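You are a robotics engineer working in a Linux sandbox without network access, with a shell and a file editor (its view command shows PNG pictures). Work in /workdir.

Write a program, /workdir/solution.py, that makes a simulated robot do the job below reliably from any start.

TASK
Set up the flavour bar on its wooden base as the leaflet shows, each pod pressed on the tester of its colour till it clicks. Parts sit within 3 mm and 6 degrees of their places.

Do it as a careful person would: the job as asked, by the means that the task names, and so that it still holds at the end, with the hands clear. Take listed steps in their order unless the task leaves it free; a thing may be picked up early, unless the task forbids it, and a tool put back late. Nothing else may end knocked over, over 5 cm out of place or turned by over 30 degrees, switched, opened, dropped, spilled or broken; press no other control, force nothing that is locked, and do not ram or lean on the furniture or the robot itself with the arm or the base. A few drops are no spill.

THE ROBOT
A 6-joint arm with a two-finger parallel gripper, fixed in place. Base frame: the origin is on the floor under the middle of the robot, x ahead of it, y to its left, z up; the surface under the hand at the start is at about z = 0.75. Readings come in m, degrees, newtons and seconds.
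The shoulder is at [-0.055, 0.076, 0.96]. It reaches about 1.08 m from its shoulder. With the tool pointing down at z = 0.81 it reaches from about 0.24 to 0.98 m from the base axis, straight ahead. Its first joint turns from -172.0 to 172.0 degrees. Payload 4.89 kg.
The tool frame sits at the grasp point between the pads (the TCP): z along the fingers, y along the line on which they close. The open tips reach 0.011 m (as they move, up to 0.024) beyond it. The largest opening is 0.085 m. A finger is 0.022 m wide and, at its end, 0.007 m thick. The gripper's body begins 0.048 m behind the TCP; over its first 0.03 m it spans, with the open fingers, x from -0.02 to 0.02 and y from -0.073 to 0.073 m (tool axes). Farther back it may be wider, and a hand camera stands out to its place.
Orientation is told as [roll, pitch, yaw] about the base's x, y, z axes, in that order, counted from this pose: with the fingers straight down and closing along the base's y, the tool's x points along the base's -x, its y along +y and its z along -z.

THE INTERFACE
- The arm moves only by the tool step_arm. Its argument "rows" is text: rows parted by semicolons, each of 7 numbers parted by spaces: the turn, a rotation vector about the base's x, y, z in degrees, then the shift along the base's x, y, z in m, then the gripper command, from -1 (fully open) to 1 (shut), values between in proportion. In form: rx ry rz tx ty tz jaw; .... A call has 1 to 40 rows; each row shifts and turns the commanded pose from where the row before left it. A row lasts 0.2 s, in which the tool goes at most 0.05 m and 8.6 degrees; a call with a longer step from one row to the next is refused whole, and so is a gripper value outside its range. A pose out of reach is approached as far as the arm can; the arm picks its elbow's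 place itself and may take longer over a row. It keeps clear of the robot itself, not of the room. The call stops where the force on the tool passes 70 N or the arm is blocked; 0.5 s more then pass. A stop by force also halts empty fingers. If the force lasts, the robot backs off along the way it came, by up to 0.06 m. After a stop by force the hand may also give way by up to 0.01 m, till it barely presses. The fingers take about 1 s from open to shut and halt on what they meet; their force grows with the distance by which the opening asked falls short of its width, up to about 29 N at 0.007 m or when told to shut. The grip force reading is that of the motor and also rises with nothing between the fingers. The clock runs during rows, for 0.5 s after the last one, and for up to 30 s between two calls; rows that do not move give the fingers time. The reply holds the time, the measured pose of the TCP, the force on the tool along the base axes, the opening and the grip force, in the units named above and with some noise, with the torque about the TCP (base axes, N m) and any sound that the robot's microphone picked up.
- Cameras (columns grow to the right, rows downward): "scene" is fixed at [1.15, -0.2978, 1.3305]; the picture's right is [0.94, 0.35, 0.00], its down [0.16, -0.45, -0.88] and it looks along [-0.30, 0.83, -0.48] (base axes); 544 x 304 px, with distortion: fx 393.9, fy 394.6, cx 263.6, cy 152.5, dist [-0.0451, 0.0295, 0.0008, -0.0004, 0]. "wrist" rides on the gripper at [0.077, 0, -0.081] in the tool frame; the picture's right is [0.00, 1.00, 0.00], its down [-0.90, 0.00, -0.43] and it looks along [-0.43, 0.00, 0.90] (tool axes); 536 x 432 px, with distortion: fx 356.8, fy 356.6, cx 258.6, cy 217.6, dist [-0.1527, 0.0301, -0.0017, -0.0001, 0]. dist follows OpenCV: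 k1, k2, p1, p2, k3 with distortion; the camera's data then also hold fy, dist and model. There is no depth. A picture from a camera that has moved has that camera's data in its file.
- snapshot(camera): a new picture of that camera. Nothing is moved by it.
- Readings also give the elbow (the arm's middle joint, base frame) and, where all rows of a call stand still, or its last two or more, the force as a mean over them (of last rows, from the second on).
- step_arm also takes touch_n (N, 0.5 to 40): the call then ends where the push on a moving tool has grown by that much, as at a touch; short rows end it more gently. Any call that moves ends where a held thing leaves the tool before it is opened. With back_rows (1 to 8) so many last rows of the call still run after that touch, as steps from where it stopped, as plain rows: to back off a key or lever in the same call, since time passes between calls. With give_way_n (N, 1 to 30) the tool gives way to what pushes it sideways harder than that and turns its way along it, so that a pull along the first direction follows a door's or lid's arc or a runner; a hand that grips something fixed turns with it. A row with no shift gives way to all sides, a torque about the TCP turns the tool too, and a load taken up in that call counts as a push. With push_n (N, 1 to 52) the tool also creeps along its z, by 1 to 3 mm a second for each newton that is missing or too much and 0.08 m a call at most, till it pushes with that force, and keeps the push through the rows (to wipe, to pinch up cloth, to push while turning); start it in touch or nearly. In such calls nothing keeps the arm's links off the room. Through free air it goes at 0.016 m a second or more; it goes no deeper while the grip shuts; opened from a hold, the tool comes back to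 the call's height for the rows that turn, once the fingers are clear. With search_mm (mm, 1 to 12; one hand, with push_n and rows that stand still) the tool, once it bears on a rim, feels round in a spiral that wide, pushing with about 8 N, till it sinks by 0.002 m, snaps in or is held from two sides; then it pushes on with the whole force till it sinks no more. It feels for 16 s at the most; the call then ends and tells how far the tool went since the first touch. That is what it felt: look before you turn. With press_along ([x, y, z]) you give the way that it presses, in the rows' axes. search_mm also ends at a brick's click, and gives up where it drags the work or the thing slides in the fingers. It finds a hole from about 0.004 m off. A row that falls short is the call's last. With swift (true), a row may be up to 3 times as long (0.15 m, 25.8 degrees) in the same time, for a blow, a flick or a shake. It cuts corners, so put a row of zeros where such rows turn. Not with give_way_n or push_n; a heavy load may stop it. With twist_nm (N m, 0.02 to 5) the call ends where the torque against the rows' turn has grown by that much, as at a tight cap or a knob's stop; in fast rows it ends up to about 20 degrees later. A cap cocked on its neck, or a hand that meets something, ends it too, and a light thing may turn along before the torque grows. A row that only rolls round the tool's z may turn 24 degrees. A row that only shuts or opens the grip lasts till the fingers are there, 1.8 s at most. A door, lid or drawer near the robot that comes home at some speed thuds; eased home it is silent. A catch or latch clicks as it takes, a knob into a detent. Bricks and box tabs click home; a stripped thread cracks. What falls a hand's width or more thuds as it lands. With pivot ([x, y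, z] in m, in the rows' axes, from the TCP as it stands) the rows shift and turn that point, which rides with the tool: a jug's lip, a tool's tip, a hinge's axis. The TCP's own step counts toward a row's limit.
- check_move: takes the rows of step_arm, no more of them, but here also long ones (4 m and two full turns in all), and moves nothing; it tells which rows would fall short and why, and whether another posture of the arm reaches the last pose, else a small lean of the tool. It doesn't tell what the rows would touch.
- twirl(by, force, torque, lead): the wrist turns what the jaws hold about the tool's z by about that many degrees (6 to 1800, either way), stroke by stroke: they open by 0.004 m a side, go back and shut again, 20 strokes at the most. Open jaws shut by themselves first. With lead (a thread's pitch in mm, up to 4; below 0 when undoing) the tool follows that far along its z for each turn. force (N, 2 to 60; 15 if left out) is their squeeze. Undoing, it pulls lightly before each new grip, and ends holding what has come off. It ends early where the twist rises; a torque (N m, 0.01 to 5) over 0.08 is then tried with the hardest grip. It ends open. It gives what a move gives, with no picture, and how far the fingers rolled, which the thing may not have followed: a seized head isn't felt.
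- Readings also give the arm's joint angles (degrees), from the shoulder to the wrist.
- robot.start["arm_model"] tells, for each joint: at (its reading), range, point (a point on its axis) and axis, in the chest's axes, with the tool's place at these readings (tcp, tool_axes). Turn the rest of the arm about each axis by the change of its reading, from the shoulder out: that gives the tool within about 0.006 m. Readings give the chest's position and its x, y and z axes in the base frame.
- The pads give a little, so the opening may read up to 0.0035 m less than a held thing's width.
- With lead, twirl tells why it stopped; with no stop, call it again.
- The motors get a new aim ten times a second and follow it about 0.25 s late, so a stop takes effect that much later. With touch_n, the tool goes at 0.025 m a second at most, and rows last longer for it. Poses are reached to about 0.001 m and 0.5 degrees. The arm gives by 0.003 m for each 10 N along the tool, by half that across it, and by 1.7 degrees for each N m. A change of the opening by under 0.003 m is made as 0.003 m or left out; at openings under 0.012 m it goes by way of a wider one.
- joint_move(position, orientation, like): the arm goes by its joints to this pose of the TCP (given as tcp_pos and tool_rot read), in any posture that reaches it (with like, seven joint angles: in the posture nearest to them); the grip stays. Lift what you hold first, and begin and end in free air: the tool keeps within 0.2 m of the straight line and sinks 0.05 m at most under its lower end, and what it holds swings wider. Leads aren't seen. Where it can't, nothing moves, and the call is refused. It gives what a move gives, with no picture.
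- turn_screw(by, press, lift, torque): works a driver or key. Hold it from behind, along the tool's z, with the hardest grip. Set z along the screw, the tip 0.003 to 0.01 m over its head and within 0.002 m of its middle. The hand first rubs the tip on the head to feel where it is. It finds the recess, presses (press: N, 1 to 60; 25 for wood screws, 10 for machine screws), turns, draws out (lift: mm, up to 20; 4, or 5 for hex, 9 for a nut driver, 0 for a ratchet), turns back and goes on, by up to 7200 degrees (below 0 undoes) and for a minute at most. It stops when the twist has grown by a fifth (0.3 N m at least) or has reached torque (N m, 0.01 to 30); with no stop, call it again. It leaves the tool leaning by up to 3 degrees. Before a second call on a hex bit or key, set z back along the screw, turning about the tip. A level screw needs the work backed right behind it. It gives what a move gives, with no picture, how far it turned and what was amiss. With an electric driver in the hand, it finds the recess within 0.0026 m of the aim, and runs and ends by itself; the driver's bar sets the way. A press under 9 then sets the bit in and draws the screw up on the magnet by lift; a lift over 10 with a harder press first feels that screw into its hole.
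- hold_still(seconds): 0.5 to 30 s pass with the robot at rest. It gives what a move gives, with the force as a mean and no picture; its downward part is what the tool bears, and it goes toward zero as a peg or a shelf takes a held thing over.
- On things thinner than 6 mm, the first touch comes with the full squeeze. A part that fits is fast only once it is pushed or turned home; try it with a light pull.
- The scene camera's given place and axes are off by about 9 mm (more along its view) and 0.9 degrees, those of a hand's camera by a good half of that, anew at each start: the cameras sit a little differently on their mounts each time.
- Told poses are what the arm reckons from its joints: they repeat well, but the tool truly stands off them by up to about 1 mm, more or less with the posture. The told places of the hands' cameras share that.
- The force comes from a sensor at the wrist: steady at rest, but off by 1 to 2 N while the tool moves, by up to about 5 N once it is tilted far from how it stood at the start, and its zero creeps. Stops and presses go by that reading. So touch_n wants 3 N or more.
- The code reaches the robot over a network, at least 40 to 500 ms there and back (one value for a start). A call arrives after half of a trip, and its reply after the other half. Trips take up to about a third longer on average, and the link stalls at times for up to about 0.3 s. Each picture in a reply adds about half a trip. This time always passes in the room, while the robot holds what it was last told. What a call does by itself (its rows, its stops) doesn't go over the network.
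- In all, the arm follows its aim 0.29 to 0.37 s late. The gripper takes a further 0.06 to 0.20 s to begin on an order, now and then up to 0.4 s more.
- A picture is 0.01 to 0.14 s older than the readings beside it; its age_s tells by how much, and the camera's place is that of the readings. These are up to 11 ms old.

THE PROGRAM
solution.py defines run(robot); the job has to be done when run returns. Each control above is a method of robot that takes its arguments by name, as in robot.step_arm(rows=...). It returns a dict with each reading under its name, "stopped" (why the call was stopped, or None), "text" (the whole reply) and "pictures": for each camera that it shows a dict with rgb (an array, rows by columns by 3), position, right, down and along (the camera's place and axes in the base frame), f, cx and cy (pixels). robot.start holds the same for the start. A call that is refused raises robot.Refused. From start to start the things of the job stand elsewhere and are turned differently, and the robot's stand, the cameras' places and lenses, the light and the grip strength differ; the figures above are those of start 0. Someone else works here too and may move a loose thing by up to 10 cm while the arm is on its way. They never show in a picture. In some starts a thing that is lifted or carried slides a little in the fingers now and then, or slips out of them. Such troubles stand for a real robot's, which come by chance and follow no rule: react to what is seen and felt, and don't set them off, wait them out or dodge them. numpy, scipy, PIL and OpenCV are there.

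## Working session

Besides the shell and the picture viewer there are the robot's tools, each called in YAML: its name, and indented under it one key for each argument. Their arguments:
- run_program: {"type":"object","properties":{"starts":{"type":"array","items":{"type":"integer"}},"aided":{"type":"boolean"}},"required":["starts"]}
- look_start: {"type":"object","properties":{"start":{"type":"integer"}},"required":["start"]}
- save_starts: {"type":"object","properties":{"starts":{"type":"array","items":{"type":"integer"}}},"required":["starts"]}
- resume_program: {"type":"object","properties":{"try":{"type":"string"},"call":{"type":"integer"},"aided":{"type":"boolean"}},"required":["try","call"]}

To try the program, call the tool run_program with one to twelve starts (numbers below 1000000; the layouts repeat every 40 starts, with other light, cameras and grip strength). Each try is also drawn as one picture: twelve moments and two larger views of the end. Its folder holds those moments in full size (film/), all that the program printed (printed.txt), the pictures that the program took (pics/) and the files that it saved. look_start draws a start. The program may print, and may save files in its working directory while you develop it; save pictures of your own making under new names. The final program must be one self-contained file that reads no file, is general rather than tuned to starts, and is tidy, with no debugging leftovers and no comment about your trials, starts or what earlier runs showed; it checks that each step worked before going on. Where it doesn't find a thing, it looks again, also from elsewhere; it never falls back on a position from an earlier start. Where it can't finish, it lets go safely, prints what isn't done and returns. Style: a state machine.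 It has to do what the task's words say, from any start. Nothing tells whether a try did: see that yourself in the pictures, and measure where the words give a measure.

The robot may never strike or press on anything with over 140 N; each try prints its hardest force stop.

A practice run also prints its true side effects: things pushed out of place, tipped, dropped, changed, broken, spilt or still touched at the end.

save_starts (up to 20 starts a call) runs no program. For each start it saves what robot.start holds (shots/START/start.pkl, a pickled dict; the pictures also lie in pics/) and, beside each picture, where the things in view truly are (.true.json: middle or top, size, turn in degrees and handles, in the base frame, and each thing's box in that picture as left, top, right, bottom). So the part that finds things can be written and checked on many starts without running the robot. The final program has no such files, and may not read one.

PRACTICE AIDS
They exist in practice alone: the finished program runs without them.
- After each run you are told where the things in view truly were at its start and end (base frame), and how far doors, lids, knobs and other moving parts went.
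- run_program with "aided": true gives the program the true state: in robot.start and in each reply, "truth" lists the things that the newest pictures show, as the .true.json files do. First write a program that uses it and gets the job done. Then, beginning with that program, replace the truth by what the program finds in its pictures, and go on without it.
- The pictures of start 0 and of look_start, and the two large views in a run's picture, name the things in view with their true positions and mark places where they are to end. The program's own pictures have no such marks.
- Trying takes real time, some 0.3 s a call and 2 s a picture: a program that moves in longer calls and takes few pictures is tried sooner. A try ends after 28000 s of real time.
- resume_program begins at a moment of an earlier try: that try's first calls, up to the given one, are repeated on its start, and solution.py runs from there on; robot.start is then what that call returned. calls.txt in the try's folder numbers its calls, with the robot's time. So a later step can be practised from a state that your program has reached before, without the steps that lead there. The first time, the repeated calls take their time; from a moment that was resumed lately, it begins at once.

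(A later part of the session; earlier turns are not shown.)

```bash
cd /workdir; cat src/p6_job.py | head -290
```

```text
# ------------------------------------------------------------------ the job

ORDER = ("plate", "tester", "pod", "post", "header")
MOST_TRIES = 9
MOST_SECONDS = 3000
SURVEY_BEARINGS = (35, 15, 55, -10, 80, -40)
CALIBRATION_VIEWS = (((-110, -80, -50), (0, 10, -10)), ((-30, 0), (-25, -15)),
                     ((30, 0), (25, 15, 5, -5)), ((110, 80, 50), (-15, 0, 10)))  # yaws, pitches
AROUND = (((0, -25, 25), (10, 0, -10)), ((60, 40, 20), (-10, 0, -20)), ((-60, -40, -20), (-10, 0, -20)))
PROBES = np.array([(0, 0), (1, 0), (-1, 0), (0, 1), (0, -1), (2, 0), (-2, 0),
                   (1, 1), (-1, 1), (1, -1), (-1, -1)]) * (0.0015, 0.0012)
TOUCH = 4.0
STOP = 4.0  # what it costs to put a part down on the way and take it anew


class Job:
    """The state machine. Each state is a method that returns the next state."""

    def __init__(self, robot):
        self.arm, self.scene = Arm(robot), Scene()
        self.planner = Planner(Kinematics(robot.start), self.scene.things)
        base, parts = self.scene.base, self.scene.parts
        self.places = {}
        for kind in ORDER:
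            seats = ([(t, t.sockets[0]) for t in parts if t.kind == "tester"] if kind == "pod"
                     else [(base, s) for s in base.sockets if s.kind == kind])
            self.places.update(zip([p for p in parts if p.kind == kind], seats))
        self.done, self.clicked = set(), set()
        self.tries, self.presses, self.drags = Counter(), Counter(), Counter()
        self.barred, self.shunned = ({part: [] for part in parts} for _ in range(2))
        self.last_seen, self.felt = {}, {}
        self.part = self.plan = self.goal = self.origin = self.views = None
        self.resume = self.survey
        self.misses, self.reviewed = 0, False

    def run(self):
        state = self.survey
        while state is not None:
            try:
                state = state()
            except (Trouble, self.arm.robot.Refused) as trouble:
                print(f"{self.part.name if self.part else 'looking round'}: {trouble}")
                state = None if state == self.retire else self.recover
        missing = [part.name for part in self.scene.parts if part not in self.done]
        print("Not done: " + ", ".join(missing) if missing else "The flavour bar is set up.")

    # ---- helpers

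    @property
    def held(self):
        return self.part if self.part is not None and self.part.holder is self.scene.hand else None

    def at_home(self, part):
        return (part.holder, part.socket) == self.places[part]

    def lose(self, part):
        """Forget a part's pose, and that of what it carries, but not where to look first."""
        for thing in [t for t in self.scene.parts if t.known and t.rides_on(part)][::-1]:
            self.last_seen[thing] = thing.pose[:3, 3]
            self.done.discard(thing)
            thing.put(None)

    def look(self):
        self.scene.hand.put(self.arm.pose)
        return self.arm.snapshot(self.scene.lens)

    def go(self, poses):
        """Go to the first of the poses to which there is a free way."""
        for pose in itertools.islice(poses, 6):
            legs = self.planner.path(self.arm.aim, pose, self.arm.opening, self.held)
            if legs is not None:
                return self.arm.travel(legs)
        raise Trouble("there is no free way")

    def look_at(self, point, distance, yaws=(0, -25, 25), pitches=(10, 0, -10, -20, -30, -40)):
        wanted = self.planner.views(point, distance, self.arm.opening, self.held, yaws, pitches)
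        others = self.planner.views(point, distance, self.arm.opening, self.held, (0, -40, 40), range(10, -60, -10))
        self.go(itertools.chain(itertools.islice(wanted, 3), others))
        return self.look()

    def find_holder(self, holder):
        """Look at the base or a rack, from farther and from the sides if it has been moved."""
        for distance, yaws in ((0.28, (0, -25, 25)), (0.42, (0, -25, 25)), (0.35, (50, 25)), (0.35, (-50, -25))):
            view = self.look_at(holder.pose[:3, 3], distance, yaws)
            if self.scene.track(view, holder):
                return view
        raise Trouble(f"the {holder.name} is not to be seen")

    def find_room(self):
        """A bare spot of the table in front of the base."""
        centre = self.scene.base.pose[:3, 3] * (1, 1, 0)
        centre = centre - 0.24 * unit(centre) + UP * TABLE_Z
        for yaws, pitches in AROUND:
            spot, room = bare_spot(self.look_at(centre, 0.4, yaws, pitches), self.scene.things, centre)
            if room > min(self.part.size.max() / 2 + 0.03, 0.08):
                return spot
        raise Trouble("there is no room on the table")

    def homes(self, part):
        """The part's place on the bar; turned round, or leaning for the sake of reach, at a cost."""
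        holder, socket = self.places[part]
        seat = part.seat(socket)
        goals = []
        for flip in (0, 180):
            cost = 0.0 if not flip or part.kind in ("pod", "post") else 3.0
            goals.append(Goal(holder, socket, seat @ turn("z", flip), socket.depth, cost))
            if part.kind == "header":
                depth = 0.016
                foot = shift(0, 0, depth / 2 - part.size[2] / 2)
                goals += [Goal(holder, socket, seat @ shift(0, 0, socket.depth - depth) @ foot @ turn("x", lean)
                               @ inv(foot) @ turn("z", flip), depth, cost + 2.0) for lean in (-3, 3)]
        return goals

    def rack_stops(self, part):
        """The free sockets of the racks in which a loose part can be stood, to be taken from above."""
        free = self.scene.free_sockets(part.kind, self.scene.racks) if part.socket is None else []
        return [Goal(rack, socket, part.seat(socket) @ turn("z", flip), socket.depth, STOP)
                for rack, socket in free for flip in (0, 180)]

    def table_stops(self, part, spot):
        """The ways to lay or stand a part on a spot of the table from which it can be taken on."""
        before, goals = part.pose, []
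        on_edge = abs(before[2, 0]) > 0.7 and part.size[1] > 0.01
        attitudes = ((turn("x", 90) @ turn("z", 90 * on_edge), STOP), (np.eye(4), 2 * STOP))
        for yaw, (attitude, cost) in itertools.product(range(0, 360, 45), attitudes):
            R = turn("z", heading(spot) + yaw) @ attitude
            part.pose = T = shift(spot - UP * part.lowest(R)) @ R
            onward = self.planner.plan(part, self.homes(part) + self.rack_stops(part))
            if onward is not None:
                goals += [Goal(None, None, T @ turn("z", flip), 0.0, cost + onward.cost) for flip in (0, 180)]
        part.pose = before
        return goals

    def target(self):
        """The pose at which the held part is to end; the header goes by the posts as they stand."""
        base = self.scene.base
        posts = sorted((t for t in self.scene.riders(base) if t.kind == "post"), key=lambda t: t.socket.x)
        if self.part.kind != "header" or self.goal.holder is not base:
            return self.goal.pose
        left, right = (apply(t.local, UP * t.size[2] / 2) for t in posts)
        mouth = shift(self.goal.socket.x, self.goal.socket.y, self.goal.socket.z)
        return base.pose @ shift((left + right) / 2) @ turn("z", heading(right - left)) @ inv(mouth) @ self.goal.local

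    def way_in(self):
        """The tool's pose with the held part at its goal, and the direction from which it comes."""
        T = self.target()
        return T @ inv(self.part.local), T[:3, 2] if self.goal.socket else UP

    def short(self):
        """How far the held part still is from its goal."""
        home, axis = self.way_in()
        return axis @ (self.arm.pose[:3, 3] - home[:3, 3])

    @property
    def slipped(self):
        return self.arm.opening < 0.4 * self.plan.grasp.width

    def check_grip(self):
        if self.slipped:
            raise Trouble("it has slipped out of the fingers")

    # ---- states: looking round

    def survey(self):
        holders = [self.scene.base] + self.scene.racks
        for bearing in SURVEY_BEARINGS:
            point = apply(turn("z", bearing), (0.8, 0, TABLE_Z))
            view = self.look_at(point, 0.48 + 0.04 * (self.tries[None] % 3))
            for holder in holders:
                if not holder.known:
                    self.scene.discover(view, holder, point, 0.42)
            if all(holder.known for holder in holders):
                self.resume = self.calibrate
                return self.calibrate
        raise Trouble("the base and the racks were not all found")

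    def calibrate(self):
        scene, base = self.scene, self.scene.base
        views, poses = [], []
        for distance, yaws, pitches in [(0.4, (0, -25, 25), (10, 0, -10))] + [(0.24, *v) for v in CALIBRATION_VIEWS]:
            view = self.look_at(base.pose[:3, 3], distance + 0.01 * self.tries[None], yaws, pitches)
            if not scene.refine([view], base, GUESSED) and not scene.discover(view, base, base.pose[:2, 3], 0.13):
                base.put(None)
                self.resume = self.survey
                raise Trouble("the base is not where it was seen")
            views.append(view)
            poses.append(base.pose)
        poses = calibrate(views, poses, base, scene.things)
        if max(apart(T, base.pose)[0] for T in poses) > 0.002:
            scene.lens.mount = np.zeros(6)
            base.pose = poses[-1]
            raise Trouble("the views of the base do not agree")
        self.resume = self.take_stock
        return self.take_stock

    def take_stock(self):
        for rack in self.scene.racks:
            try:
                self.scene.take_stock(self.find_holder(rack), rack)
            except Trouble:
                rack.put(None)
                self.resume = self.survey
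                raise
        self.resume = self.next_part
        return self.next_part

    # ---- states: finding a part

    def next_part(self):
        def ready(part):
            if part.kind == "header":
                return all(p in self.done for p in self.scene.parts if p.kind == "post")
            return part.kind != "pod" or self.places[part][0] in self.done

        left = [p for p in self.scene.parts if p not in self.done and self.tries[p] < MOST_TRIES and ready(p)]
        self.part = min(left, key=lambda p: (ORDER.index(p.kind), self.tries[p] // 3, p.socket is None), default=None)
        if self.arm.reply["clock"] > MOST_SECONDS:
            return self.retire
        if self.part is None:
            return self.review
        return self.locate if self.part.socket else self.inspect if self.part.known else self.search

    def locate(self):
        """Make sure of a part that should stand in a socket."""
        part = self.part
        view = self.find_holder(part.root)
        for closer in AROUND[1:] + (None,):
            if self.scene.refine_socketed([view], part, self.at_home(part)):
                return self.judge if self.at_home(part) else self.choose_grasp
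            if closer:
                view = self.look_at(part.pose[:3, 3], 0.18 + part.size.max(), *closer)
        self.lose(part)
        raise Trouble("it is not in its socket")

    def search(self):
        """Look round from three sides: where the part was last, then round the racks and the base."""
        part, scene = self.part, self.scene
        points = [self.last_seen[part]] if part in self.last_seen else []
        points += [holder.pose[:3, 3] for holder in scene.racks + [scene.base]]
        wider = 0.04 * (self.tries[part] % 3)
        for point in points:
            point = np.r_[point[:2], TABLE_Z + 0.4 * part.size[2]]
            views = [self.look_at(point, 0.31 + wider + 0.4 * part.size.max(), *side) for side in AROUND]
            for holder in scene.racks + [scene.base]:
                scene.confirm(max(views, key=lambda v: v.within(v.project(holder.pose[:3, 3]), 60)), holder)
            for other in scene.parts:
                if not other.known and other.kind == part.kind:
                    scene.seek(views, other, self.shunned[other])
            if part.known:
                return self.inspect if part.socket is None else self.judge if self.at_home(part) else self.choose_grasp
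        self.shunned[part].clear()
        self.tries[part] += 2
        raise Trouble("it is not to be seen")

    def inspect(self):
        """Measure a loose part from near by."""
        part, before = self.part, self.part.pose
        centre, distance = before[:3, 3], 0.14 + part.size.max()
        views = [self.look_at(centre, distance, (25, 0), (20, 10, 0, -10)),
                 self.look_at(centre, distance, (-50, -25), (-10, -20))]
        if self.scene.turn_right(views, part).score < SEEN + 0.05:
            self.shunned[part].append(before)
            self.lose(part)
            raise Trouble("it is not where it was seen")
        return self.choose_grasp

    # ---- states: taking a part

    def choose_grasp(self):
        part = self.part
        self.plan = self.planner.plan(part, self.homes(part) + self.rack_stops(part), self.barred[part])
        if self.plan is None and part.socket is not None:
            self.barred[part].clear()
            raise Trouble("there is no way to take it")
        return self.choose_stop if self.plan is None else self.approach

    def choose_stop(self):
        """A loose part can't be stood up as it lies: plan to lay it better first."""
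        part = self.part
        self.plan = self.planner.plan(part, self.table_stops(part, self.find_room()), self.barred[part])
        return self.drag if self.plan is None else self.approach

    def drag(self):
        """Draw a lying part out from its neighbours with a fingertip."""
        part, arm = self.part, self.arm
        top = part.pose @ shift(part.boxes[0].centre)
        vertical = abs(top[2, :3]).argmax()
        spot = top[:3, 3] + UP * part.boxes[0].size[vertical] / 2
        self.barred[part].clear()
        ways = [(move, self.planner.pushing(part, spot, UP, move)) for move in self.planner.drags(part)]
```

```bash
cd /workdir; cat src/p6_job.py | tail -n +291; cat dev/tail.py dev/inject.py
```

```text
        ways = [way for way in ways if way[1] is not None]
        if not ways or vertical == 2:
            raise Trouble("there is no room to take it")
        move, tool = ways[3 * self.drags[part] % len(ways)]
        self.drags[part] += 1
        arm.set_opening(0.0)
        self.go([shift(UP * STAND_OFF) @ tool])
        if not self.scene.refine([self.look()], part, LYING):
            raise Trouble("it is not where it was seen")
        arm.feel(shift(UP * -0.006) @ tool, TOUCH)
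        arm.push([arm.aim] * 4 + line(arm.aim, shift(move) @ arm.aim, 0.003), 5.0, -UP)
        arm.glide(shift(UP * STAND_OFF) @ arm.aim)
        self.tries[part] += 1
        self.lose(part)
        return self.next_part

    def approach(self):
        part, plan, scene = self.part, self.plan, self.scene
        before = part.pose
        tool = leaning(part, plan.grasp.lean) @ plan.grasp.local
        self.arm.set_opening(plan.opening)
        self.go([shift(way_out(tool) * self.planner.stand_off(part, before, tool, plan.opening)) @ tool])
        views = [self.look()]
        if part.socket is not None:
            seen = scene.confirm(views[0], part.root) and scene.refine_socketed(views, part)
        else:
            seen = scene.refine(views, part, STILL, shift(before[:3, 3]))
        if not seen and part.socket is None:
            self.barred[part].append(plan.grasp)
            self.lose(part)
        if not seen or not np.less(apart(before, part.pose), (0.004, 6)).all():
            raise Trouble("it is no longer where it was")
        return self.grasp

    def grasp(self):
        part, grasp, arm = self.part, self.plan.grasp, self.arm
        tool = leaning(part, grasp.lean) @ grasp.local
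        out = way_out(tool)
        arm.glide(shift(out * (out @ (arm.aim[:3, 3] - tool[:3, 3]) - STAND_OFF / 2)) @ tool)
        if arm.feel(tool, 5.0) and apart(arm.pose, tool)[0] > 0.0035:
            self.barred[part].append(grasp)
            raise Trouble("the fingers met something")
        arm.set_opening(0.0)
        if not max(0.0015, grasp.width - 0.0036) < arm.opening < grasp.width + 0.002:
            self.barred[part].append(grasp)
            if part.socket is None and self.slipped:
                self.shunned[part].append(part.pose)
                self.lose(part)
            arm.set_opening(self.plan.opening)
            raise Trouble("the fingers did not close on it")
        depth = part.socket.depth if part.socket else 0.0
        axis = (tool @ inv(grasp.local))[:3, 2] if part.socket else UP
        self.origin = Goal(part.holder, part.socket, part.local, depth, 20.0)
        self.misses = self.presses[part] = 0
        self.felt.pop(part, None)
        self.shunned[part].clear()
        short = untwist(inv(arm.aim) @ tool) * (1, 0, 1, 0, 1, 0)
        self.scene.hand.put(arm.aim)
        part.put(twist(short) @ inv(grasp.local), self.scene.hand)
        arm.glide(shift(axis * (depth + HOVER + 0.004)) @ arm.aim, 0.006)
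        return self.carry

    # ---- states: setting a part

    def carry(self):
        part, planner = self.part, self.planner
        self.check_grip()
        goals = [self.origin]
        if self.misses < 3:
            goals = [self.plan.goal] + self.homes(part) + goals
        grasp = self.plan.grasp._replace(local=inv(part.local))
        obstacles = planner.obstacles([part])
        self.goal = next((g for g in goals if planner.handling(
            part, g.pose, grasp, self.plan.opening, g.depth, obstacles)[0] > -0.001), self.origin)
        self.views = []
        if self.goal.holder is not None:
            home, axis = self.way_in()
            inward = -unit(np.r_[home[:2, 3], 0])
            lookouts = [shift(axis * (self.goal.depth + HOVER + rise) + inward * back) @ home
                        for rise, back in ((0.07, 0), (0.07, 0.03), (0.04, 0.02), (0.05, 0.06), (0.02, 0.03), (0, 0))]
            lookouts = [T for T in lookouts if planner.kin.spare([T]) > 0.001]
            self.go(sorted(lookouts, key=lambda T: planner.gap(
                [T], self.arm.opening, obstacles, part.solids(part.local)) < 0.01))
            self.check_grip()
            self.views = [self.look()]
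            root = self.goal.holder.root
            before = root.pose
            if not self.scene.refine_held(self.views[0], part, self.misses > 0):
                return self.set_down
            if not self.scene.confirm(self.views[0], root):
                self.find_holder(root)
            if apart(before, root.pose)[0] > 0.01:
                raise Trouble(f"the {root.name} has been moved")
        return self.aim

    def aim(self):
        part, goal, scene = self.part, self.goal, self.scene
        for _ in range(4):
            home, axis = self.way_in()
            self.go([shift(axis * (goal.depth + HOVER)) @ home])
            self.check_grip()
            view = self.look()
            if not scene.refine_held(view, part, self.misses > 0):
                return self.set_down
            if goal.holder is not None:
                if not scene.confirm(view, goal.holder.root) and self.misses == 0:
                    raise Trouble(f"the {goal.holder.root.name} is no longer where it was")
                for support in scene.riders(goal.holder.root):
                    if support is goal.holder or (support.kind, part.kind) == ("post", "header"):
                        scene.refine_socketed(self.views + [view], support)
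            if np.less(apart(home, self.way_in()[0]), (0.002, 1.5)).all():
                break
        return self.lay if goal.socket is None else self.insert

    def lay(self):
        self.arm.feel(shift(-0.008 * UP) @ self.way_in()[0], TOUCH)
        self.check_grip()
        return self.release

    def insert(self):
        """Feel the part into its socket; where it meets the rim, try a little to each side."""
        arm, depth = self.arm, self.goal.depth
        home, axis = self.way_in()
        across = unit(home[:3, 1] - axis * (axis @ home[:3, 1]))
        beyond = 0.006 if depth >= self.goal.socket.depth else 0.0
        rim, clear = depth, depth + HOVER - 0.003
        arm.heard = ""
        for a, b in PROBES:
            aside = a * np.cross(across, axis) + b * across
            arm.glide(shift(aside + axis * clear) @ home)
            end = shift(aside - axis * beyond) @ home
            touched = arm.feel(end, TOUCH)
            self.check_grip()
            if self.short() < rim - min(0.0035, 0.4 * depth):
                break
            rim, clear = max(depth, self.short() - 0.001), self.short() + 0.005
            arm.glide(shift(axis * 0.005) @ arm.aim)
        else:
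            raise Trouble("it does not go in")
        for force in (8.0, 14.0):
            if touched and self.short() > rim - depth + 0.003:
                touched = arm.feel(end, force)
        if self.short() > 0.005:
            self.scene.refine_held(self.look(), self.part, True)
            astray = np.linalg.norm(np.cross(axis, (arm.pose @ self.part.local @ inv(self.target()))[:3, :3] @ axis))
            if self.short() > max(0.005, depth - 0.007) or astray > 0.06:
                arm.glide(shift(axis * (depth + HOVER - self.short())) @ arm.aim, 0.006)
                raise Trouble("it sticks on the way in")
        return self.release

    def release(self):
        part, goal, arm = self.part, self.goal, self.arm
        pose = arm.aim @ part.local
        arm.set_opening(self.plan.opening)
        self.reviewed = False
        part.put(goal.local if goal.socket else pose, goal.holder, goal.socket)
        if "snap" in arm.heard and self.at_home(part):
            self.clicked.add(part)
        away = self.planner.stand_off(part, pose, arm.aim, self.plan.opening)
        arm.glide(shift(way_out(arm.aim) * away) @ arm.aim, 0.008)
        if not self.at_home(part):
            self.tries[part] += 1
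            self.barred[part].clear()
            return self.next_part
        return self.check

    def check(self):
        views = [self.look()]
        self.scene.confirm(views[0], self.scene.base)
        return self.judge if self.scene.refine_socketed(views, self.part, released=True) else self.locate

    def judge(self):
        part = self.part
        proud = self.felt.get(part, part.local[2, 3] - part.seat(part.socket)[2, 3])
        silent = part.kind == "pod" and part not in self.clicked
        if (silent or proud > 0.002) and self.presses[part] < 2:
            return self.press
        if proud > 0.003:
            self.presses[part] = 0
            raise Trouble("it does not go home")
        self.done.add(part)
        return self.next_part

    def press(self):
        """Push the part home with the shut fingertips, a pod till it clicks, and feel how high it stands."""
        part, arm = self.part, self.arm
        self.presses[part] += 1
        axis = part.holder.pose[:3, 2]
        top = apply(part.pose, UP * part.size[2] / 2)
        proud = part.local[2, 3] - part.seat(part.socket)[2, 3]
        tool = self.planner.pushing(part, top, axis, -0.004 * axis)
        if tool is None:
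            raise Trouble("its top can't be reached")
        arm.set_opening(0.0)
        self.go([shift(axis * STAND_OFF) @ tool])
        arm.heard = ""
        end = shift(-(0.008 + max(proud, 0)) * axis) @ tool
        if not arm.feel(end, TOUCH):
            raise Trouble("the fingertips missed it")
        for force in (15.0, 28.0, 40.0, 52.0) if part.kind == "pod" else (8.0 * self.presses[part],):
            arm.push([arm.aim] * 8, force, -axis)
            if "snap" in arm.heard:
                self.clicked.add(part)
                break
        arm.glide(shift(axis * 0.016) @ arm.aim)
        arm.feel(end, TOUCH)
        self.felt[part] = proud + axis @ (arm.pose[:3, 3] - tool[:3, 3]) - 0.001
        arm.glide(shift(axis * STAND_OFF) @ tool)
        return self.check

    # ---- states: trouble and the end

    def recover(self):
        """Back away, with the part if it is still in the fingers, and take up the job again."""
        part, arm = self.part, self.arm
        self.tries[part] += 1
        self.misses += 1
        self.scene.hand.put(arm.pose)
        out = UP if self.held else way_out(arm.aim)
        for rise in (0.05, 0.03, 0.015):
            if self.planner.kin.spare([shift(out * rise) @ arm.aim]) > 0:
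                arm.follow(line(arm.aim, shift(out * rise) @ arm.aim)[1:])
                break
        if self.held and self.slipped:
            self.lose(part)
            return self.search
        if self.held:
            return self.carry if self.misses < 6 else self.set_down
        if part is None and self.tries[None] >= MOST_TRIES:
            return self.retire
        return self.resume

    def set_down(self):
        """Lower the part over bare table, or where it is if that fails, till it touches, and let go."""
        part, arm = self.part, self.arm
        if self.misses < 8:
            spot = self.find_room()
            self.go(shift(spot + UP * rise - T[:3, 3]) @ T for rise in (0.2, 0.26)
                    for T in (arm.aim, turn("z", heading(spot)) @ DOWN_TOOL))
        self.scene.hand.put(arm.pose)
        arm.feel(shift(UP * (TABLE_Z - part.lowest() - 0.01)) @ arm.aim, TOUCH)
        self.lose(part)
        arm.set_opening(self.plan.opening)
        raise Trouble("it was set down")

    def review(self):
        """Look over the whole bar once more, and go back to what is not seen in its place."""
        scene = self.scene
        if self.reviewed:
            return self.retire
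        self.reviewed = True
        self.find_holder(scene.base)
        centre = scene.base.pose[:3, 3] + UP * 0.06
        views = [self.look_at(centre, 0.3, yaws, (-20, -10, -30)) for yaws in ((45, 25), (-45, -25))]
        self.done = {part for part in self.done
                     if any(scene.refine_socketed([view], part, released=True) for view in views)}
        return self.next_part

    def retire(self):
        if self.scene.base.known:
            self.look_at(self.scene.base.pose[:3, 3], 0.4)


def run(robot):
    Job(robot).run()


# ---- development wrapper
import pickle as _pickle, traceback as _tb, sys as _sys, time as _time
np.set_printoptions(suppress=True,precision=1,linewidth=200)
_K=np.array([1e3,1e3,1e3,1,1,1])
import builtins as _b
_LOG=[None]; _REPLAY=[False]
def print(*a,file=None):
    t=' '.join(map(str,a))
    if _LOG[0]: _LOG[0].write(t+'\n'); _LOG[0].flush()
    if not _LOG[0] or not t.startswith('  '): _b.print(t)
class _Rec:
    def __init__(s,r): s.r=r; s.start=r.start; s.Refused=r.Refused; s.log=[('start',{},r.start)]
    def __getattr__(s,n):
        def f(**kw):
            try: out=getattr(s.r,n)(**kw)
            except s.Refused as e: s.log.append((n,kw,{'refused':str(e)})); raise
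            s.log.append((n,kw,out))
            if out.get('heard') or (out.get('stopped') and 'as much as' not in out['stopped']): print('     !![%d] heard=%s stopped=%s'%(len(s.log)-1,out.get('heard'),out.get('stopped')))
            for k in out:
                if k.startswith('out of reach'): print('     !![%d] %s %s'%(len(s.log)-1,k,out[k]))
            return out
        return f
_R=[None]; _QUIET=[0]
_fit=fit
def fit(views,thing,things,spread,frame=None):
    r=_fit(views,thing,things,spread,frame); F=thing.pose if frame is None else frame
    if not _QUIET[0]: print('       fit %-14s %.2f n%d'%(thing.name,r.score,r.count),untwist(inv(F)@r.pose@inv(thing.pose)@F)*_K)
    return r
def _wrap(cls,name,before=None,after=None):
    f=getattr(cls,name)
    def g(s,*a,**k):
        if before: before(s,*a)
        out=f(s,*a,**k)
        if after: after(s,out,*a)
        return out
    g.__name__=name; setattr(cls,name,g)
_STATES='survey calibrate take_stock locate search inspect choose_grasp choose_stop drag approach grasp carry aim lay insert release check judge press recover set_down review retire'.split()
for _n in _STATES:
    if hasattr(Job,_n): _wrap(Job,_n,lambda s,n=_n:print('  [%d] %s %s'%(len(_R[0].log),n.upper(),s.part.name if s.part else '')))
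def _q(d): _QUIET[0]+=d
_wrap(Scene,'discover',lambda s,*a:_q(1),lambda s,o,v,t,*a:(_q(-1),print('       discover',t.name,o,t.pose[:3,3]*1e3 if o else '')))
_wrap(Scene,'seek',lambda s,*a:_q(1),lambda s,o,v,t,*a:(_q(-1),print('       seek',t.name,o,*((t.pose[:3,3]*1e3,'up',t.pose[2,:3]*10,t.holder and t.holder.name) if o else ()))))
_wrap(Scene,'take_stock',None,lambda s,o,v,r:print('       stock',[(t.name,round(t.socket.x*1e3)) for t in s.riders(r)]))
_wrap(Job,'calibrate',None,lambda s,o:print('       mount',s.scene.lens.mount*_K,'base',s.scene.base.pose[:3,3]*1e3))
def _plan(s,o):
    p=s.plan
    if p: print('       plan cost %.1f w%.0f open%.0f tilt %.0f/%.0f lean %s at'%(p.cost,p.grasp.width*1e3,p.opening*1e3,tilt_of(-(s.part.pose@p.grasp.local)[:3,2]),tilt_of(-(p.goal.pose@p.grasp.local)[:3,2]),max(p.grasp.lean,key=abs)),p.grasp.local[:3,3]*1e3,'goal',p.goal.holder and p.goal.holder.name,'flip' if p.goal.socket and p.goal.local[0,0]<0 else '')
_wrap(Job,'approach',lambda s:_plan(s,0))
_J=[None]
def _feel(s,o,goal,force,*a):
    j=_J[0]; x=''
    if j.held and j.goal is not None:
        home,axis=j.way_in(); x='short %.1f of %.1f'%(1e3*axis@(s.pose[:3,3]-home[:3,3]),j.goal.depth*1e3)
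    print('       feel',force,o,'left %.1f'%(1e3*apart(s.pose,goal)[0]),x,'F',s.reply['contact_force'])
_wrap(Arm,'feel',None,_feel)
_wrap(Arm,'push',None,lambda s,o,p,f,d:print('       push',f,'moved',(s.pose[:3,3]-p[0][:3,3])*1e3,'F',s.reply['contact_force']))
_wrap(Arm,'set_opening',None,lambda s,o,w:print('       grip %.1f'%(s.opening*1e3)) if w==0 else None)
def run(robot):
    if not _REPLAY[0]: _LOG[0]=open('trace.txt','w')
    r=_R[0]=_Rec(robot); t0=_time.process_time()
    try: _J[0]=Job(r); _J[0].run()
    except Exception: print(_tb.format_exc()); print('CRASH')
    finally:
        print('calls',len(r.log),'pics',sum(n=='snapshot' for n,_,_ in r.log),'cpu %.0f'%(_time.process_time()-t0),'clock',_J[0].arm.reply['clock'])
        if not _REPLAY[0]: _pickle.dump(r.log,open('rec.pkl','wb'))


# ---- practice only: let go of some parts on the way, to try the recovery
_rng=np.random.default_rng(); _TODROP=[None]
_travel=Arm.travel
def _dropping(s,legs):
    j=_J[0]; fr=_sys._getframe(2).f_code.co_name
    if _TODROP[0] is None:
        P=j.scene.parts; _TODROP[0]={P[k] for k in _PICK(_rng)}
    if _REPLAY[0] or fr!='carry' or j.held not in _TODROP[0]: return _travel(s,legs)
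    _TODROP[0].discard(j.held); poses=[T for leg in legs for T in leg[1:]]; k=int(_rng.integers(0,len(poses)))
    print('     ## INJECTED DROP',j.held.name,k,len(poses))
    s.follow(poses[:k+1]); a=_rng.uniform(0,360); T=shift(s.aim[:3,3]+UP*0.01)@twist(np.r_[0,0,0,9*np.cos(a),9*np.sin(a),0])@shift(-s.aim[:3,3])@s.aim
    if j.planner.kin.spare([T])>0.002: s.follow(line(s.aim,T)[1:])
    s.jaw=1-2*(j.plan.opening)/MAX_OPENING; s.follow([s.aim]*2); s.follow(line(s.aim,shift(-0.012,-0.008,0.035)@s.aim)[1:]); s.set_opening(0.0)
    s.follow(line(s.aim,shift(0,0,0.02)@poses[-1])[1:])
Arm.travel=_dropping
def _PICK(r): return list(r.permutation(4)[:2])+[4+r.integers(4),8+r.integers(4),12+r.integers(2),14]
```

```bash
cd /workdir; ls runs; grep -l "left the tool" runs/*/trace.txt; grep -c "left the tool" runs/01[0-4]*/trace.txt; cat dev/plantest.py | head -50; cat dev/state.py; cat dev/sumr.py | head -40; ls runs/*/states.pkl
```

```text
002_start1
004_start0
005_start0
006_start0
007_start11
008_start10
008_start12
008_start21
008_start25
008_start27
008_start8
009_start12
010_start12
011_start25
011_start32
011_start39
011_start8
012_start41
012_start44
012_start55
012_start62
013_start2
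013_start25
013_start32
013_start8
014_start2
014_start25
014_start32
014_start38
014_start6
014_start8
015_start13
015_start14
015_start3
015_start5
015_start7
015_start9
016_start5
017_start5
018_start5
018_start9
runs/011_start8/trace.txt
runs/014_start2/trace.txt
runs/014_start25/trace.txt
runs/015_start13/trace.txt
runs/015_start14/trace.txt
runs/015_start7/trace.txt
runs/015_start9/trace.txt
runs/010_start12/trace.txt:0
runs/011_start25/trace.txt:0
runs/011_start32/trace.txt:0
runs/011_start39/trace.txt:0
runs/011_start8/trace.txt:2
runs/012_start41/trace.txt:0
runs/012_start44/trace.txt:0
runs/012_start55/trace.txt:0
runs/012_start62/trace.txt:0
runs/013_start2/trace.txt:0
runs/013_start25/trace.txt:0
runs/013_start32/trace.txt:0
runs/013_start8/trace.txt:0
runs/014_start2/trace.txt:2
runs/014_start25/trace.txt:2
runs/014_start32/trace.txt:0
runs/014_start38/trace.txt:0
runs/014_start6/trace.txt:0
runs/014_start8/trace.txt:0
import sys;sys.path.insert(0,'/workdir')
from sol import *
import json,pickle,time
class R:
    def __init__(s,n): s.start=pickle.load(open(f'/workdir/shots/{n}/start.pkl','rb'))
def world(s):
    j=Job(R(s)); sc=j.scene
    t=json.load(open(f'/workdir/shots/{s}/pics/000_scene.true.json'))['things']; T={x['name']:x for x in t}
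    P=lambda n,z=None:shift(*T[n]['centre'][:2],T[n]['centre'][2] if z is None else z)@turn('z',T[n]['yaw'])
    A,B=sc.racks; sc.base.put(P('flavour bar base',0.776))
    A.put(P('cherry tester',0.771)@shift(-0.023,-0.03,0)); B.put(P('header board',0.771)@shift(0,-0.058,0))
    del sc.things[19:]
    def st(p,h,k): sk=[x for x in h.sockets if x.kind==p.kind][k]; p.put(p.seat(sk),h,sk)
    for k,p in enumerate(sc.parts):
        if p.kind=='plate': st(p,B,'mctv'.index(p.name[0]))
        elif p.kind=='tester': st(p,A,'vtcm'.index(p.name[0]))
        elif p.kind=='post': st(p,B,k-12)
        elif p.kind=='header': st(p,B,0)
        elif p.name in T:
            if T[p.name]['tilt']==0: st(p,A,int(round(apply(inv(A.pose),T[p.name]['centre'])[0]/0.046+1.5)))
            else: p.put(P(p.name)@turn('x',T[p.name]['tilt']))
    return j
def carry(j,p,out):
    pl=j.planner; sc=j.scene; j.part=p; c=sc.base.pose[:3,3]*(1,1,0); spot=c-0.24*unit(c)+UP*TABLE_Z; tag=''
    for n in range(4):
        r=pl.plan(p,j.homes(p)+j.rack_stops(p))
        if p.socket is None and r is None: r=pl.plan(p,j.table_stops(p,spot))
        if r is None:
            if p.socket is None:
                d=pl.drags(p); tag+='DRAG '
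                if d: p.pose=shift(d[0])@p.pose; continue
            tag+='FAIL'; break
        T=leaning(p,r.grasp.lean); tool=T@r.grasp.local; d=p.socket.depth if p.socket else 0; G=r.goal.pose
        a=shift(T[:3,2]*(d+HOVER+0.004) if d else UP*0.015)@tool; sc.hand.put(a); p.put(inv(r.grasp.local),sc.hand)
        path=pl.path(a,shift((G[:3,2] if r.goal.socket else UP)*(r.goal.depth+HOVER))@G@r.grasp.local,r.grasp.width,p)
        p.put(r.goal.local,r.goal.holder,r.goal.socket); home=j.at_home(p)
        if r.cost>2.5 or path is None or not home or tag: tag+='%d/%d%s%s%s(%.0f) '%(tilt_of(-tool[:3,2]),tilt_of(-(G@r.grasp.local)[:3,2]),'' if home else 'R' if r.goal.socket else 'T','F' if home and r.goal.local[0,0]<0 and p.kind not in('pod','post') else '','NOPATH' if path is None else '',r.cost)
        if home: break
    else: tag+='LOOP'
    h,sk=j.places[p]; p.put(p.seat(sk),h,sk)
    if tag: out.append(p.name[0]+p.kind[:3]+':'+tag)
if __name__=='__main__':
  for s in map(int,sys.argv[1:]):
    j=world(s); out=[]; t0=time.time()
    for p in sorted(j.scene.parts,key=lambda p:(ORDER.index(p.kind),p.socket is None)):
        if p.known: carry(j,p,out)
    print(s,'%.0fs'%(time.time()-t0),'|'.join(out),flush=True)
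"""state(run,call): a Job of the present sol.py with the world as that run's own program knew it just before that call"""
from replay import *
import importlib.util,io,contextlib,os,numpy as np
def dump(d):
    f=d+'/states.pkl'
    if os.path.exists(f): return pickle.load(open(f,'rb'))
    src=open(d+'/solution.py').read(); inj='practice only: let go' in src
    S=type(sys)('own'); exec(src,S.__dict__); S._REPLAY[0]=True; R=Replay(d); out=[]
    if inj:
        import re
        drops=[(int(m[1])) for m in re.finditer(r'\[(\d+)\] CARRY [a-z ]+\n\s+## INJECTED',open(d+'/trace.txt').read())]
        def tr(s,legs):
            if R.i+1 in drops and sys._getframe(2).f_code.co_name=='carry':
                i=R.i+1
                while not (R.log[i][2].get('gripper_width',1)<0.001 and R.log[i][1]['rows'].count(';')==0): i+=1
                R.i=i+1; S._R[0].log+=R.log[len(S._R[0].log):i+2]; s.reply=R.log[i+1][2]; s.aim=s.pose; s.jaw=1
            else: S._travel(s,legs)
        S.Arm.travel=tr
    def snap(j,name):
        T=j.scene.things
        out.append(dict(call=R.i+1,state=name,part=T.index(j.part) if j.part else None,aim=j.arm.aim.copy(),reply=j.arm.reply if R.i else None,mount=j.scene.lens.mount.copy(),white=j.scene.lens.white,
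            things=[(t.kind,t.flavour,t.local,None if t.holder is None else T.index(t.holder),None if t.socket is None else t.holder.sockets.index(t.socket)) for t in T]))
    for n in S._STATES:
        if hasattr(S.Job,n): S._wrap(S.Job,n,lambda j,n=n:snap(j,n))
    with contextlib.redirect_stdout(io.StringIO()) as o:
        try: S.run(R)
        except Stop: pass
    if 'DIVERGED' in o.getvalue(): print(d,o.getvalue()[-200:])
    pickle.dump(out,open(f,'wb')); return out
_logs={}
def logof(d):
    if d not in _logs: _logs.clear(); _logs[d]=pickle.load(open(d+'/rec.pkl','rb'))
    return _logs[d]
def job(d,c):
    import sol as S
    class R: start=logof(d)[0][2]
    j=S.Job(R); T=j.scene.things; del T[19:]
    for t,(k,f,local,h,sk) in zip(T,c['things']): t.put(local,None if h is None else T[h],None if sk is None else T[h].sockets[sk])
    j.scene.lens.mount,j.scene.lens.white=c['mount'],c['white']; j.arm.aim=c['aim']; j.arm.reply=c['reply']; j.part=None if c['part'] is None else T[c['part']]
    return j
def state(d,call,name=None): return job(d,next(c for c in dump(d) if c['call']>=call and name in(None,c['state'])))
def views(j,d,call,n):
    import sol as S
    from scipy.spatial.transform import Rotation as Rot
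    log=logof(d); out=[]
    for i in [i for i in range(call,len(log)) if log[i][0]=='snapshot'][:n]:
        r=next(log[k][2] for k in range(i,0,-1) if log[k][0]!='snapshot'); T=S.shift(np.array(r['tcp_pos'])); T[:3,:3]=Rot.from_euler('xyz',r['tool_rot'],degrees=True).as_matrix()
        p=log[i][2]['pictures']['wrist']; v=S.View(p,j.scene.lens,T@S.DOWN_TOOL,max(0,r['gripper_width'])); v.raw=p['rgb']; v.call=i; t=log[i][2].get('truth'); v.truth=t['things'] if isinstance(t,dict) else t; out.append(v)
    return out
if __name__=='__main__':
    for d in sys.argv[1:]: print(d,len(dump(d)),dump(d)[-1]['call'])
"""sumr.py RUNDIR..: one line for each carry of a part"""
import sys,re
for d in sys.argv[1:]:
    print('==',d); cur='';st='';part=''
    for l in open(d+'/trace.txt'):
        m=re.match(r'  \[(\d+)\] (\w+) ?(.*)',l)
        if m:
            st,part=m[2],m[3]
            if st=='CHOOSE_GRASP':
                if cur: print(cur)
                cur='[%s] %s'%(m[1],''.join(w[:2] for w in part.split()) if ' ' in part else part)
            elif st in('DRAG','PRESS','SEARCH','SET_DOWN','REVIEW','CHOOSE_STOP'): cur+=' '+st
            continue
        if 'plan cost' in l: cur+=' '+re.search(r'w\d+',l)[0]+' t'+re.search(r'tilt (\S+)',l)[1]+('>rack' if ' rack' in l else '>table' if 'goal None' in l else '')
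        elif st=='INSERT' and 'short' in l:
            m=re.search(r'feel (\S+) .*short (\S+) of (\S+)',l); cur+=' %s%s'%({'4.0':''}.get(m[1],'+'),m[2])
        elif st=='CHECK' and 'fit '+part in l:
            m=re.search(r' (\d\.\d\d) n\d+ \[(.*)\]',l); cur+=' chk%s z%s'%(m[1][1:],m[2].split()[2])
        elif '!!' in l: cur+=' !'+re.sub(r'heard=|stopped=|None','',l.split('] ',1)[1]).strip()[:30]
        elif not l.startswith('  '): cur+=' <'+l.strip().split(': ',1)[-1][:28]+'>'
        if len(cur)>400: print(cur); cur='...'
    print(cur)
runs/015_start3/states.pkl
runs/015_start5/states.pkl
runs/015_start7/states.pkl
runs/015_start9/states.pkl
```

```bash
cd /workdir; for r in 011_start8 014_start2 014_start25 015_start13 015_start14 015_start7 015_start9; do echo == $r; grep -n -B3 "stopped=.*left the tool" runs/$r/trace.txt | cut -c1-150 | grep -v "^--" | grep -E "CARRY|AIM|GRASP|left the|INJ|INSERT|LAY"; done; for r in 014_start2 014_start25; do tail -3 runs/$r/trace.txt | cut -c1-200; done
```

```text
== 011_start8
511-  [387] CARRY post
512:     !![387] heard=None stopped=stopped in row 5: the held thing left the tool; the commanded pose is now the measured one
== 014_start2
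28-  [26] CARRY tobacco plate
29:     !![26] heard=thud stopped=stopped in row 9: the held thing left the tool; the commanded pose is now the measured one
== 014_start25
351-  [262] CARRY tobacco pod
352:     !![262] heard=None stopped=stopped in row 7: the held thing left the tool; the commanded pose is now the measured one
== 015_start13
177-  [155] GRASP vanilla plate
179:     !![157] heard=None stopped=stopped in row 1: the held thing left the tool; the commanded pose is now the measured one
== 015_start14
715-  [639] GRASP tobacco pod
718:     !![642] heard=None stopped=stopped in row 4: the held thing left the tool; the commanded pose is now the measured one
== 015_start7
153-  [135] CARRY menthol plate
154-  [135] AIM menthol plate
155:     !![135] heard=None stopped=stopped in row 8: the held thing left the tool; the commanded pose is now the measured one
482-  [437] CARRY vanilla tester
483:     !![437] heard=None stopped=stopped in row 10: the held thing left the tool; the commanded pose is now the measured one
631-  [562] CARRY tobacco pod
632-  [562] AIM tobacco pod
633:     !![562] heard=None stopped=stopped in row 13: the held thing left the tool; the commanded pose is now the measured one
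== 015_start9
743-  [628] GRASP post
745:     !![630] heard=None stopped=stopped in row 1: the held thing left the tool; the commanded pose is now the measured one
  [440] RETIRE 
Not done: tobacco plate
calls 442 pics 133 cpu 135 clock 993.9
  [476] RETIRE 
The flavour bar is set up.
calls 478 pics 133 cpu 112 clock 961.6
```

```bash
cd /workdir; python3 dev/sumr.py runs/014_start2 | cut -c1-330
```

```text
== runs/014_start2
[19] topl w4 t10/9 !thud stopped in row 9: the hel <stopped in row 9: the held t> SEARCH
[38] topl CHOOSE_STOP DRAG <there is no room to take it>
[43] mepl w4 t10/9 0.3 chk.89 z-0.8
[61] vapl w4 t10/11 0.3 chk.93 z-0.3
[79] chpl w4 t10/11 -0.5 chk.93 z-0.2
[99] topl CHOOSE_STOP DRAG <there is no room to take it>
[106] topl CHOOSE_STOP DRAG <there is no room to take it>
[113] topl CHOOSE_STOP DRAG <there is no room to take it>
[120] topl CHOOSE_STOP DRAG <there is no room to take it>
[127] topl CHOOSE_STOP DRAG <there is no room to take it>
[134] topl CHOOSE_STOP DRAG <there is no room to take it>
[141] topl CHOOSE_STOP DRAG <there is no room to take it>
[146] tote w24 t0/1 0.5 chk.86 z0.1
[164] mete w24 t0/1 0.4 chk.98 z-0.9
[182] vate w24 t0/1 0.4 chk.92 z-1.4
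[200] chte w24 t0/1 14.8 -1.0 chk.91 z-0.9
[221] mepo w24 t0/0 1.1 chk.94 z1.2 PRESS !snap chk.00 z0.9
[248] vapo w24 t0/1 1.1 chk.00 z1.4 PRESS !snap chk.99 z0.9 SEARCH
[283] topo CHOOSE_STOP w35 t2/0>table
[301] topo w24 t55/35 2.1 chk.95 z1.7 PRESS !snap chk.95 z1.2
[330] chpo CHOOSE_STOP DRAG SEARCH
[348] chpo w24 t46/45 6.5 1.4 chk.79 z0.2 PRESS !snap chk.94 z-0.
[380] post w18 t0/1 0.8 chk.87 z0.7
[398] post w18 t0/1 0.5 chk.95 z0.6
[416] header w4 t0/1 3.7 +3.5 +3.2 chk.90 z-1.4 REVIEW <tobacco plate> <calls 442 pics 133 cpu 135 c>
```

```bash
cd /workdir; cat dev/dropplan.py; cat dev/recsum.py; cat dev/seektest.py; cat dev/insp.py; cat dev/pics.py; cat dev/ed.py; cat dev/replay.py
```

```text
"""plans for the poses of the drop set"""
from drops import *
import sol as S,os,time
from plantest import R,carry
C=cases(); f='/workdir/dev/dropposes.pkl'; P=pickle.load(open(f,'rb')) if os.path.exists(f) else {}
for n in [int(a) for a in sys.argv[1:]] or range(len(C)):
    d,c=C[n]; views,t,things=build(S,d,c); j=S.Job(R(0)); sc=j.scene
    if n not in P:
        s2=S.Scene(); s2.things=things; s2.hand=things[0]; s2.hand.put(views[2].tool)
        ok=s2.seek(views[:3],t) and not t.socket and s2.turn_right(views[3:],t).score>0.5 and np.linalg.norm(t.pose[:3,3]-c['truth']['centre'])<0.01
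        P[n]=t.pose if ok else None; pickle.dump(P,open(f,'wb'))
    if P[n] is None: print(n,c['name'],'-'); continue
    del sc.things[19:]
    for a,(k,fl,local,h,sk) in zip(sc.things,c['things']): a.put(local,None if h is None else sc.things[h],None if sk is None else sc.things[h].sockets[sk])
    p=sc.things[c['k']]; p.put(P[n]); out=[]; t0=time.time()
    need=[j.places[p][0]] if p.kind=='pod' else [q for q in sc.parts if q.kind=='post'] if p.kind=='header' else []
    for q in need: h,sk=j.places[q]; q.put(q.seat(sk),h,sk)
    s='%d %s low%.0f up%s'%(n,p.name,(p.lowest()-0.75)*1e3,np.round(p.pose[2,:3],1))
    carry(j,p,out); print(s,'%.0fs'%(time.time()-t0),*out,flush=True)
"""recsum.py RUN.. : for each dropped part, one line: what followed (S=seek error mm, I=inspect score, P=plan, X=trouble)"""
import sys,re,pickle,numpy as np
def truth_at(log,i,name):
    name={'post':'grooved post','header':'header board'}.get(name,name)
    for k in range(min(i,len(log)-1),max(i-12,0),-1):
        t=log[k][2].get('truth'); t=t['things'] if isinstance(t,dict) else t
        c=[x for x in t or [] if x['name']==name]
        if c and log[k][0]=='snapshot': yield from c
short={'the fingers did not close on it':'NOGRIP','it is no longer where it was':'moved','it is not where it was seen':'notseen','there is no room to take it':'NOROOM','there is no free way':'NOWAY','it is not to be seen':'LOST','it has slipped out of the fingers':'slip','a pose was out of reach':'REACH','it is not in its socket':'nosock','the fingers met something':'met','it does not go in':'noin','it sticks on the way in':'sticks'}
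for d in [a for a in sys.argv[1:]]:
    L=open(d+'/trace.txt').read().split('\n'); log=pickle.load(open(d+'/rec.pkl','rb')); out={}; on=set(); part=None
    for n,l in enumerate(L):
        m=re.match(r'  \[(\d+)\] (\w+) ?(.*)',l)
        if m:
            call,st,part=int(m[1]),m[2],m[3]
            if part in on:
                if st=='INSPECT':
                    sc=[float(x) for k in L[n+1:n+5] for x in re.findall(r'fit [a-z ]+ ([\d.]+) n',k)]; out[part].append('I%.0f'%(100*max(sc or [0])))
                if st in('DRAG','JUDGE','SET_DOWN'): out[part].append(st[:4])
            continue
        m=re.match(r'([a-z ]+): (.*)',l)
        if m and (m[1] in on or 'slipped' in l or 'left the tool' in l):
            on.add(m[1]); out.setdefault(m[1],[]).append(short.get(m[2],'left' if 'left the tool' in l else m[2][:18]))
        m=re.match(r'\s+seek (.*) True \[(.*?)\] up \[(.*?)\] (.*)',l)
        if m and m[1]==part and part in on:
            p=np.array(m[2].split(),float); nx=next(int(x[1]) for k in L[n:]+['  [%d]'%len(log)] for x in [re.match(r'  \[(\d+)\]',k)] if x); T=list(truth_at(log,nx-1,part))
            t=min(T,key=lambda t:np.linalg.norm(np.array(t['centre'])*1e3-p),default=None)
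            out[part].append('[%d]S'%call+('?' if t is None else '%.0f(z%.0f,t%d)'%(np.linalg.norm(np.array(t['centre'])*1e3-p),t['centre'][2]*1e3-750,t['tilt']))+('' if m[4]=='None' else 'sock'))
        m=re.match(r'\s+plan cost [\d.]+ w(\d+) open\d+ tilt (\S+) .* goal (\w+)',l)
        if m and part in on: out[part].append('P%s:%s%s'%(m[1],m[2],{'None':'T','base':''}.get(m[3],'R' if 'rack' in l else '')))
    for k,v in out.items():
        s=' '.join(v); s=re.sub(r'(\b(?:\S+ ){2,5}?)\1+',r'{\1}* ',s+' '); print(d.split('start')[1],k+':',s)
from drops import *
import sol as S,time,os
C=cases(); sel=[int(a) for a in sys.argv[1:]] or range(len(C)); ims=[]
for n in sel:
    d,c=C[n]; views,t,things=build(S,d,c); tr=np.array(c['truth']['centre']); t0=time.time()
    sc=S.Scene(); sc.things=things; sc.hand=things[0]; sc.hand.put(views[2].tool)
    ok=sc.seek(views[:3],t); dt=time.time()-t0; s='%d %s %.0fs %s'%(n,c['name'],dt,ok)
    if ok:
        s+=' e%.0f %s'%(np.linalg.norm(t.pose[:3,3]-tr)*1e3,'SOCK' if t.socket else '')
        if not t.socket:
            q=sc.turn_right(views[3:],t).score; s+=' -> %.2f e%.0f tilt %.0f/%d marks %.2f'%(q,np.linalg.norm(t.pose[:3,3]-tr)*1e3,S.tilt_of(t.pose[:3,2]),c['truth']['tilt'],sum(S.right_way_up(v,t,things) for v in views[3:]))
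        ims+=[overlay(S,views[k],t,things,(280,280),'%d'%n) for k in (1,3,4)]
        v=views[3]; e=S.edges_of(v,t,things)
    print(s,flush=True)
sheet(ims,6)
"""insp.py RUN_start.. : the first close look at each dropped part, with the outcome"""
import sys,re,pickle,cv2,numpy as np
sys.path.insert(0,'/workdir/dev')
from sheet import sheet
ims=[]
for d in sys.argv[1:]:
    L=open(d+'/trace.txt').read(); log=pickle.load(open(d+'/rec.pkl','rb'))
    for m in re.finditer(r'(INJECTED DROP) (\w+ ?[a-z]*)',L):
        name=m[2].strip(); k=re.search(r'\[(\d+)\] INSPECT '+name,L[m.end():])
        if not k: continue
        i=[i for i in range(int(k[1]),len(log)) if log[i][0]=='snapshot'][1]
        im=log[i][2]['pictures']['wrist']['rgb']; r=110 if name.split()[-1] in('plate','pod','tester') else 150
        im=cv2.resize(im[max(0,250-r):250+r,262-r:262+r],(230,230),interpolation=cv2.INTER_AREA); im=(255*(im/255.)**0.75).astype(np.uint8)
        cv2.putText(im,'%s %s %d'%(d.split('start')[1],name,i),(3,14),0,0.45,(0,0,255),1); ims.append(im)
sheet(ims,6)
"""pics.py RUNDIR cols scale call.. : the snapshots at or after these calls"""
import sys,pickle,cv2,numpy as np
sys.path.insert(0,'/workdir/dev')
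from sheet import sheet
log=pickle.load(open(sys.argv[1]+'/rec.pkl','rb')); ims=[]; z=float(sys.argv[3])
for c in map(int,sys.argv[4:]):
    i=next(i for i in range(c,len(log)) if log[i][0]=='snapshot'); im=cv2.resize(log[i][2]['pictures']['wrist']['rgb'],None,fx=z,fy=z,interpolation=cv2.INTER_AREA); im=(255*(im/255.)**0.75).astype(np.uint8)
    cv2.putText(im,str(i),(3,16),0,0.55,(255,0,0),2); ims.append(im)
sheet(ims,int(sys.argv[2]))
def sub(path,a,b,n=1):
    path='/workdir/src/'+path if not path.startswith('/') else path
    s=open(path).read(); assert a in s,(path,a); assert n!=1 or s.count(a)==1,('many',a); open(path,'w').write(s.replace(a,b))
def between(path,a,b,new):
    path='/workdir/src/'+path if not path.startswith('/') else path
    s=open(path).read(); i=s.index(a); j=s.index(b,i+1) if b else len(s); open(path,'w').write(s[:i]+new+s[j:])
"""replay.py RUNDIR [stop_call]: run the present solution.py on a run's recorded replies"""
import sys,pickle;sys.path[:0]=['/workdir','/workdir/dev']
class Stop(BaseException): pass
class Replay:
    class Refused(Exception): pass
    def __init__(s,d,stop=None): s.log=pickle.load(open(d+'/rec.pkl','rb')); s.start=s.log[0][2]; s.i=0; s.stop=stop
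    def __getattr__(s,n):
        def f(**kw):
            s.i+=1
            if s.i>=len(s.log) or (s.stop and s.i>s.stop): raise Stop()
            name,k,out=s.log[s.i]
            if name!=n: print('DIVERGED at',s.i,name,n); raise Stop()
            if 'refused' in out: raise s.Refused(out['refused'])
            return out
        return f
def replay(d,stop=None,quiet=False,mod='solution'):
    import importlib,io,contextlib
    if mod=='own':
        import importlib.util
        sp=importlib.util.spec_from_file_location('own',d+'/solution.py'); S=importlib.util.module_from_spec(sp); sp.loader.exec_module(S)
    else: S=importlib.import_module(mod)
    S._REPLAY[0]=True
    with contextlib.redirect_stdout(io.StringIO() if quiet else sys.stdout):
        try: S.run(Replay(d,stop))
        except Stop: pass
    return S,S._J[0]
if __name__=='__main__': replay(sys.argv[1],int(sys.argv[2]) if len(sys.argv)>2 else None)
```

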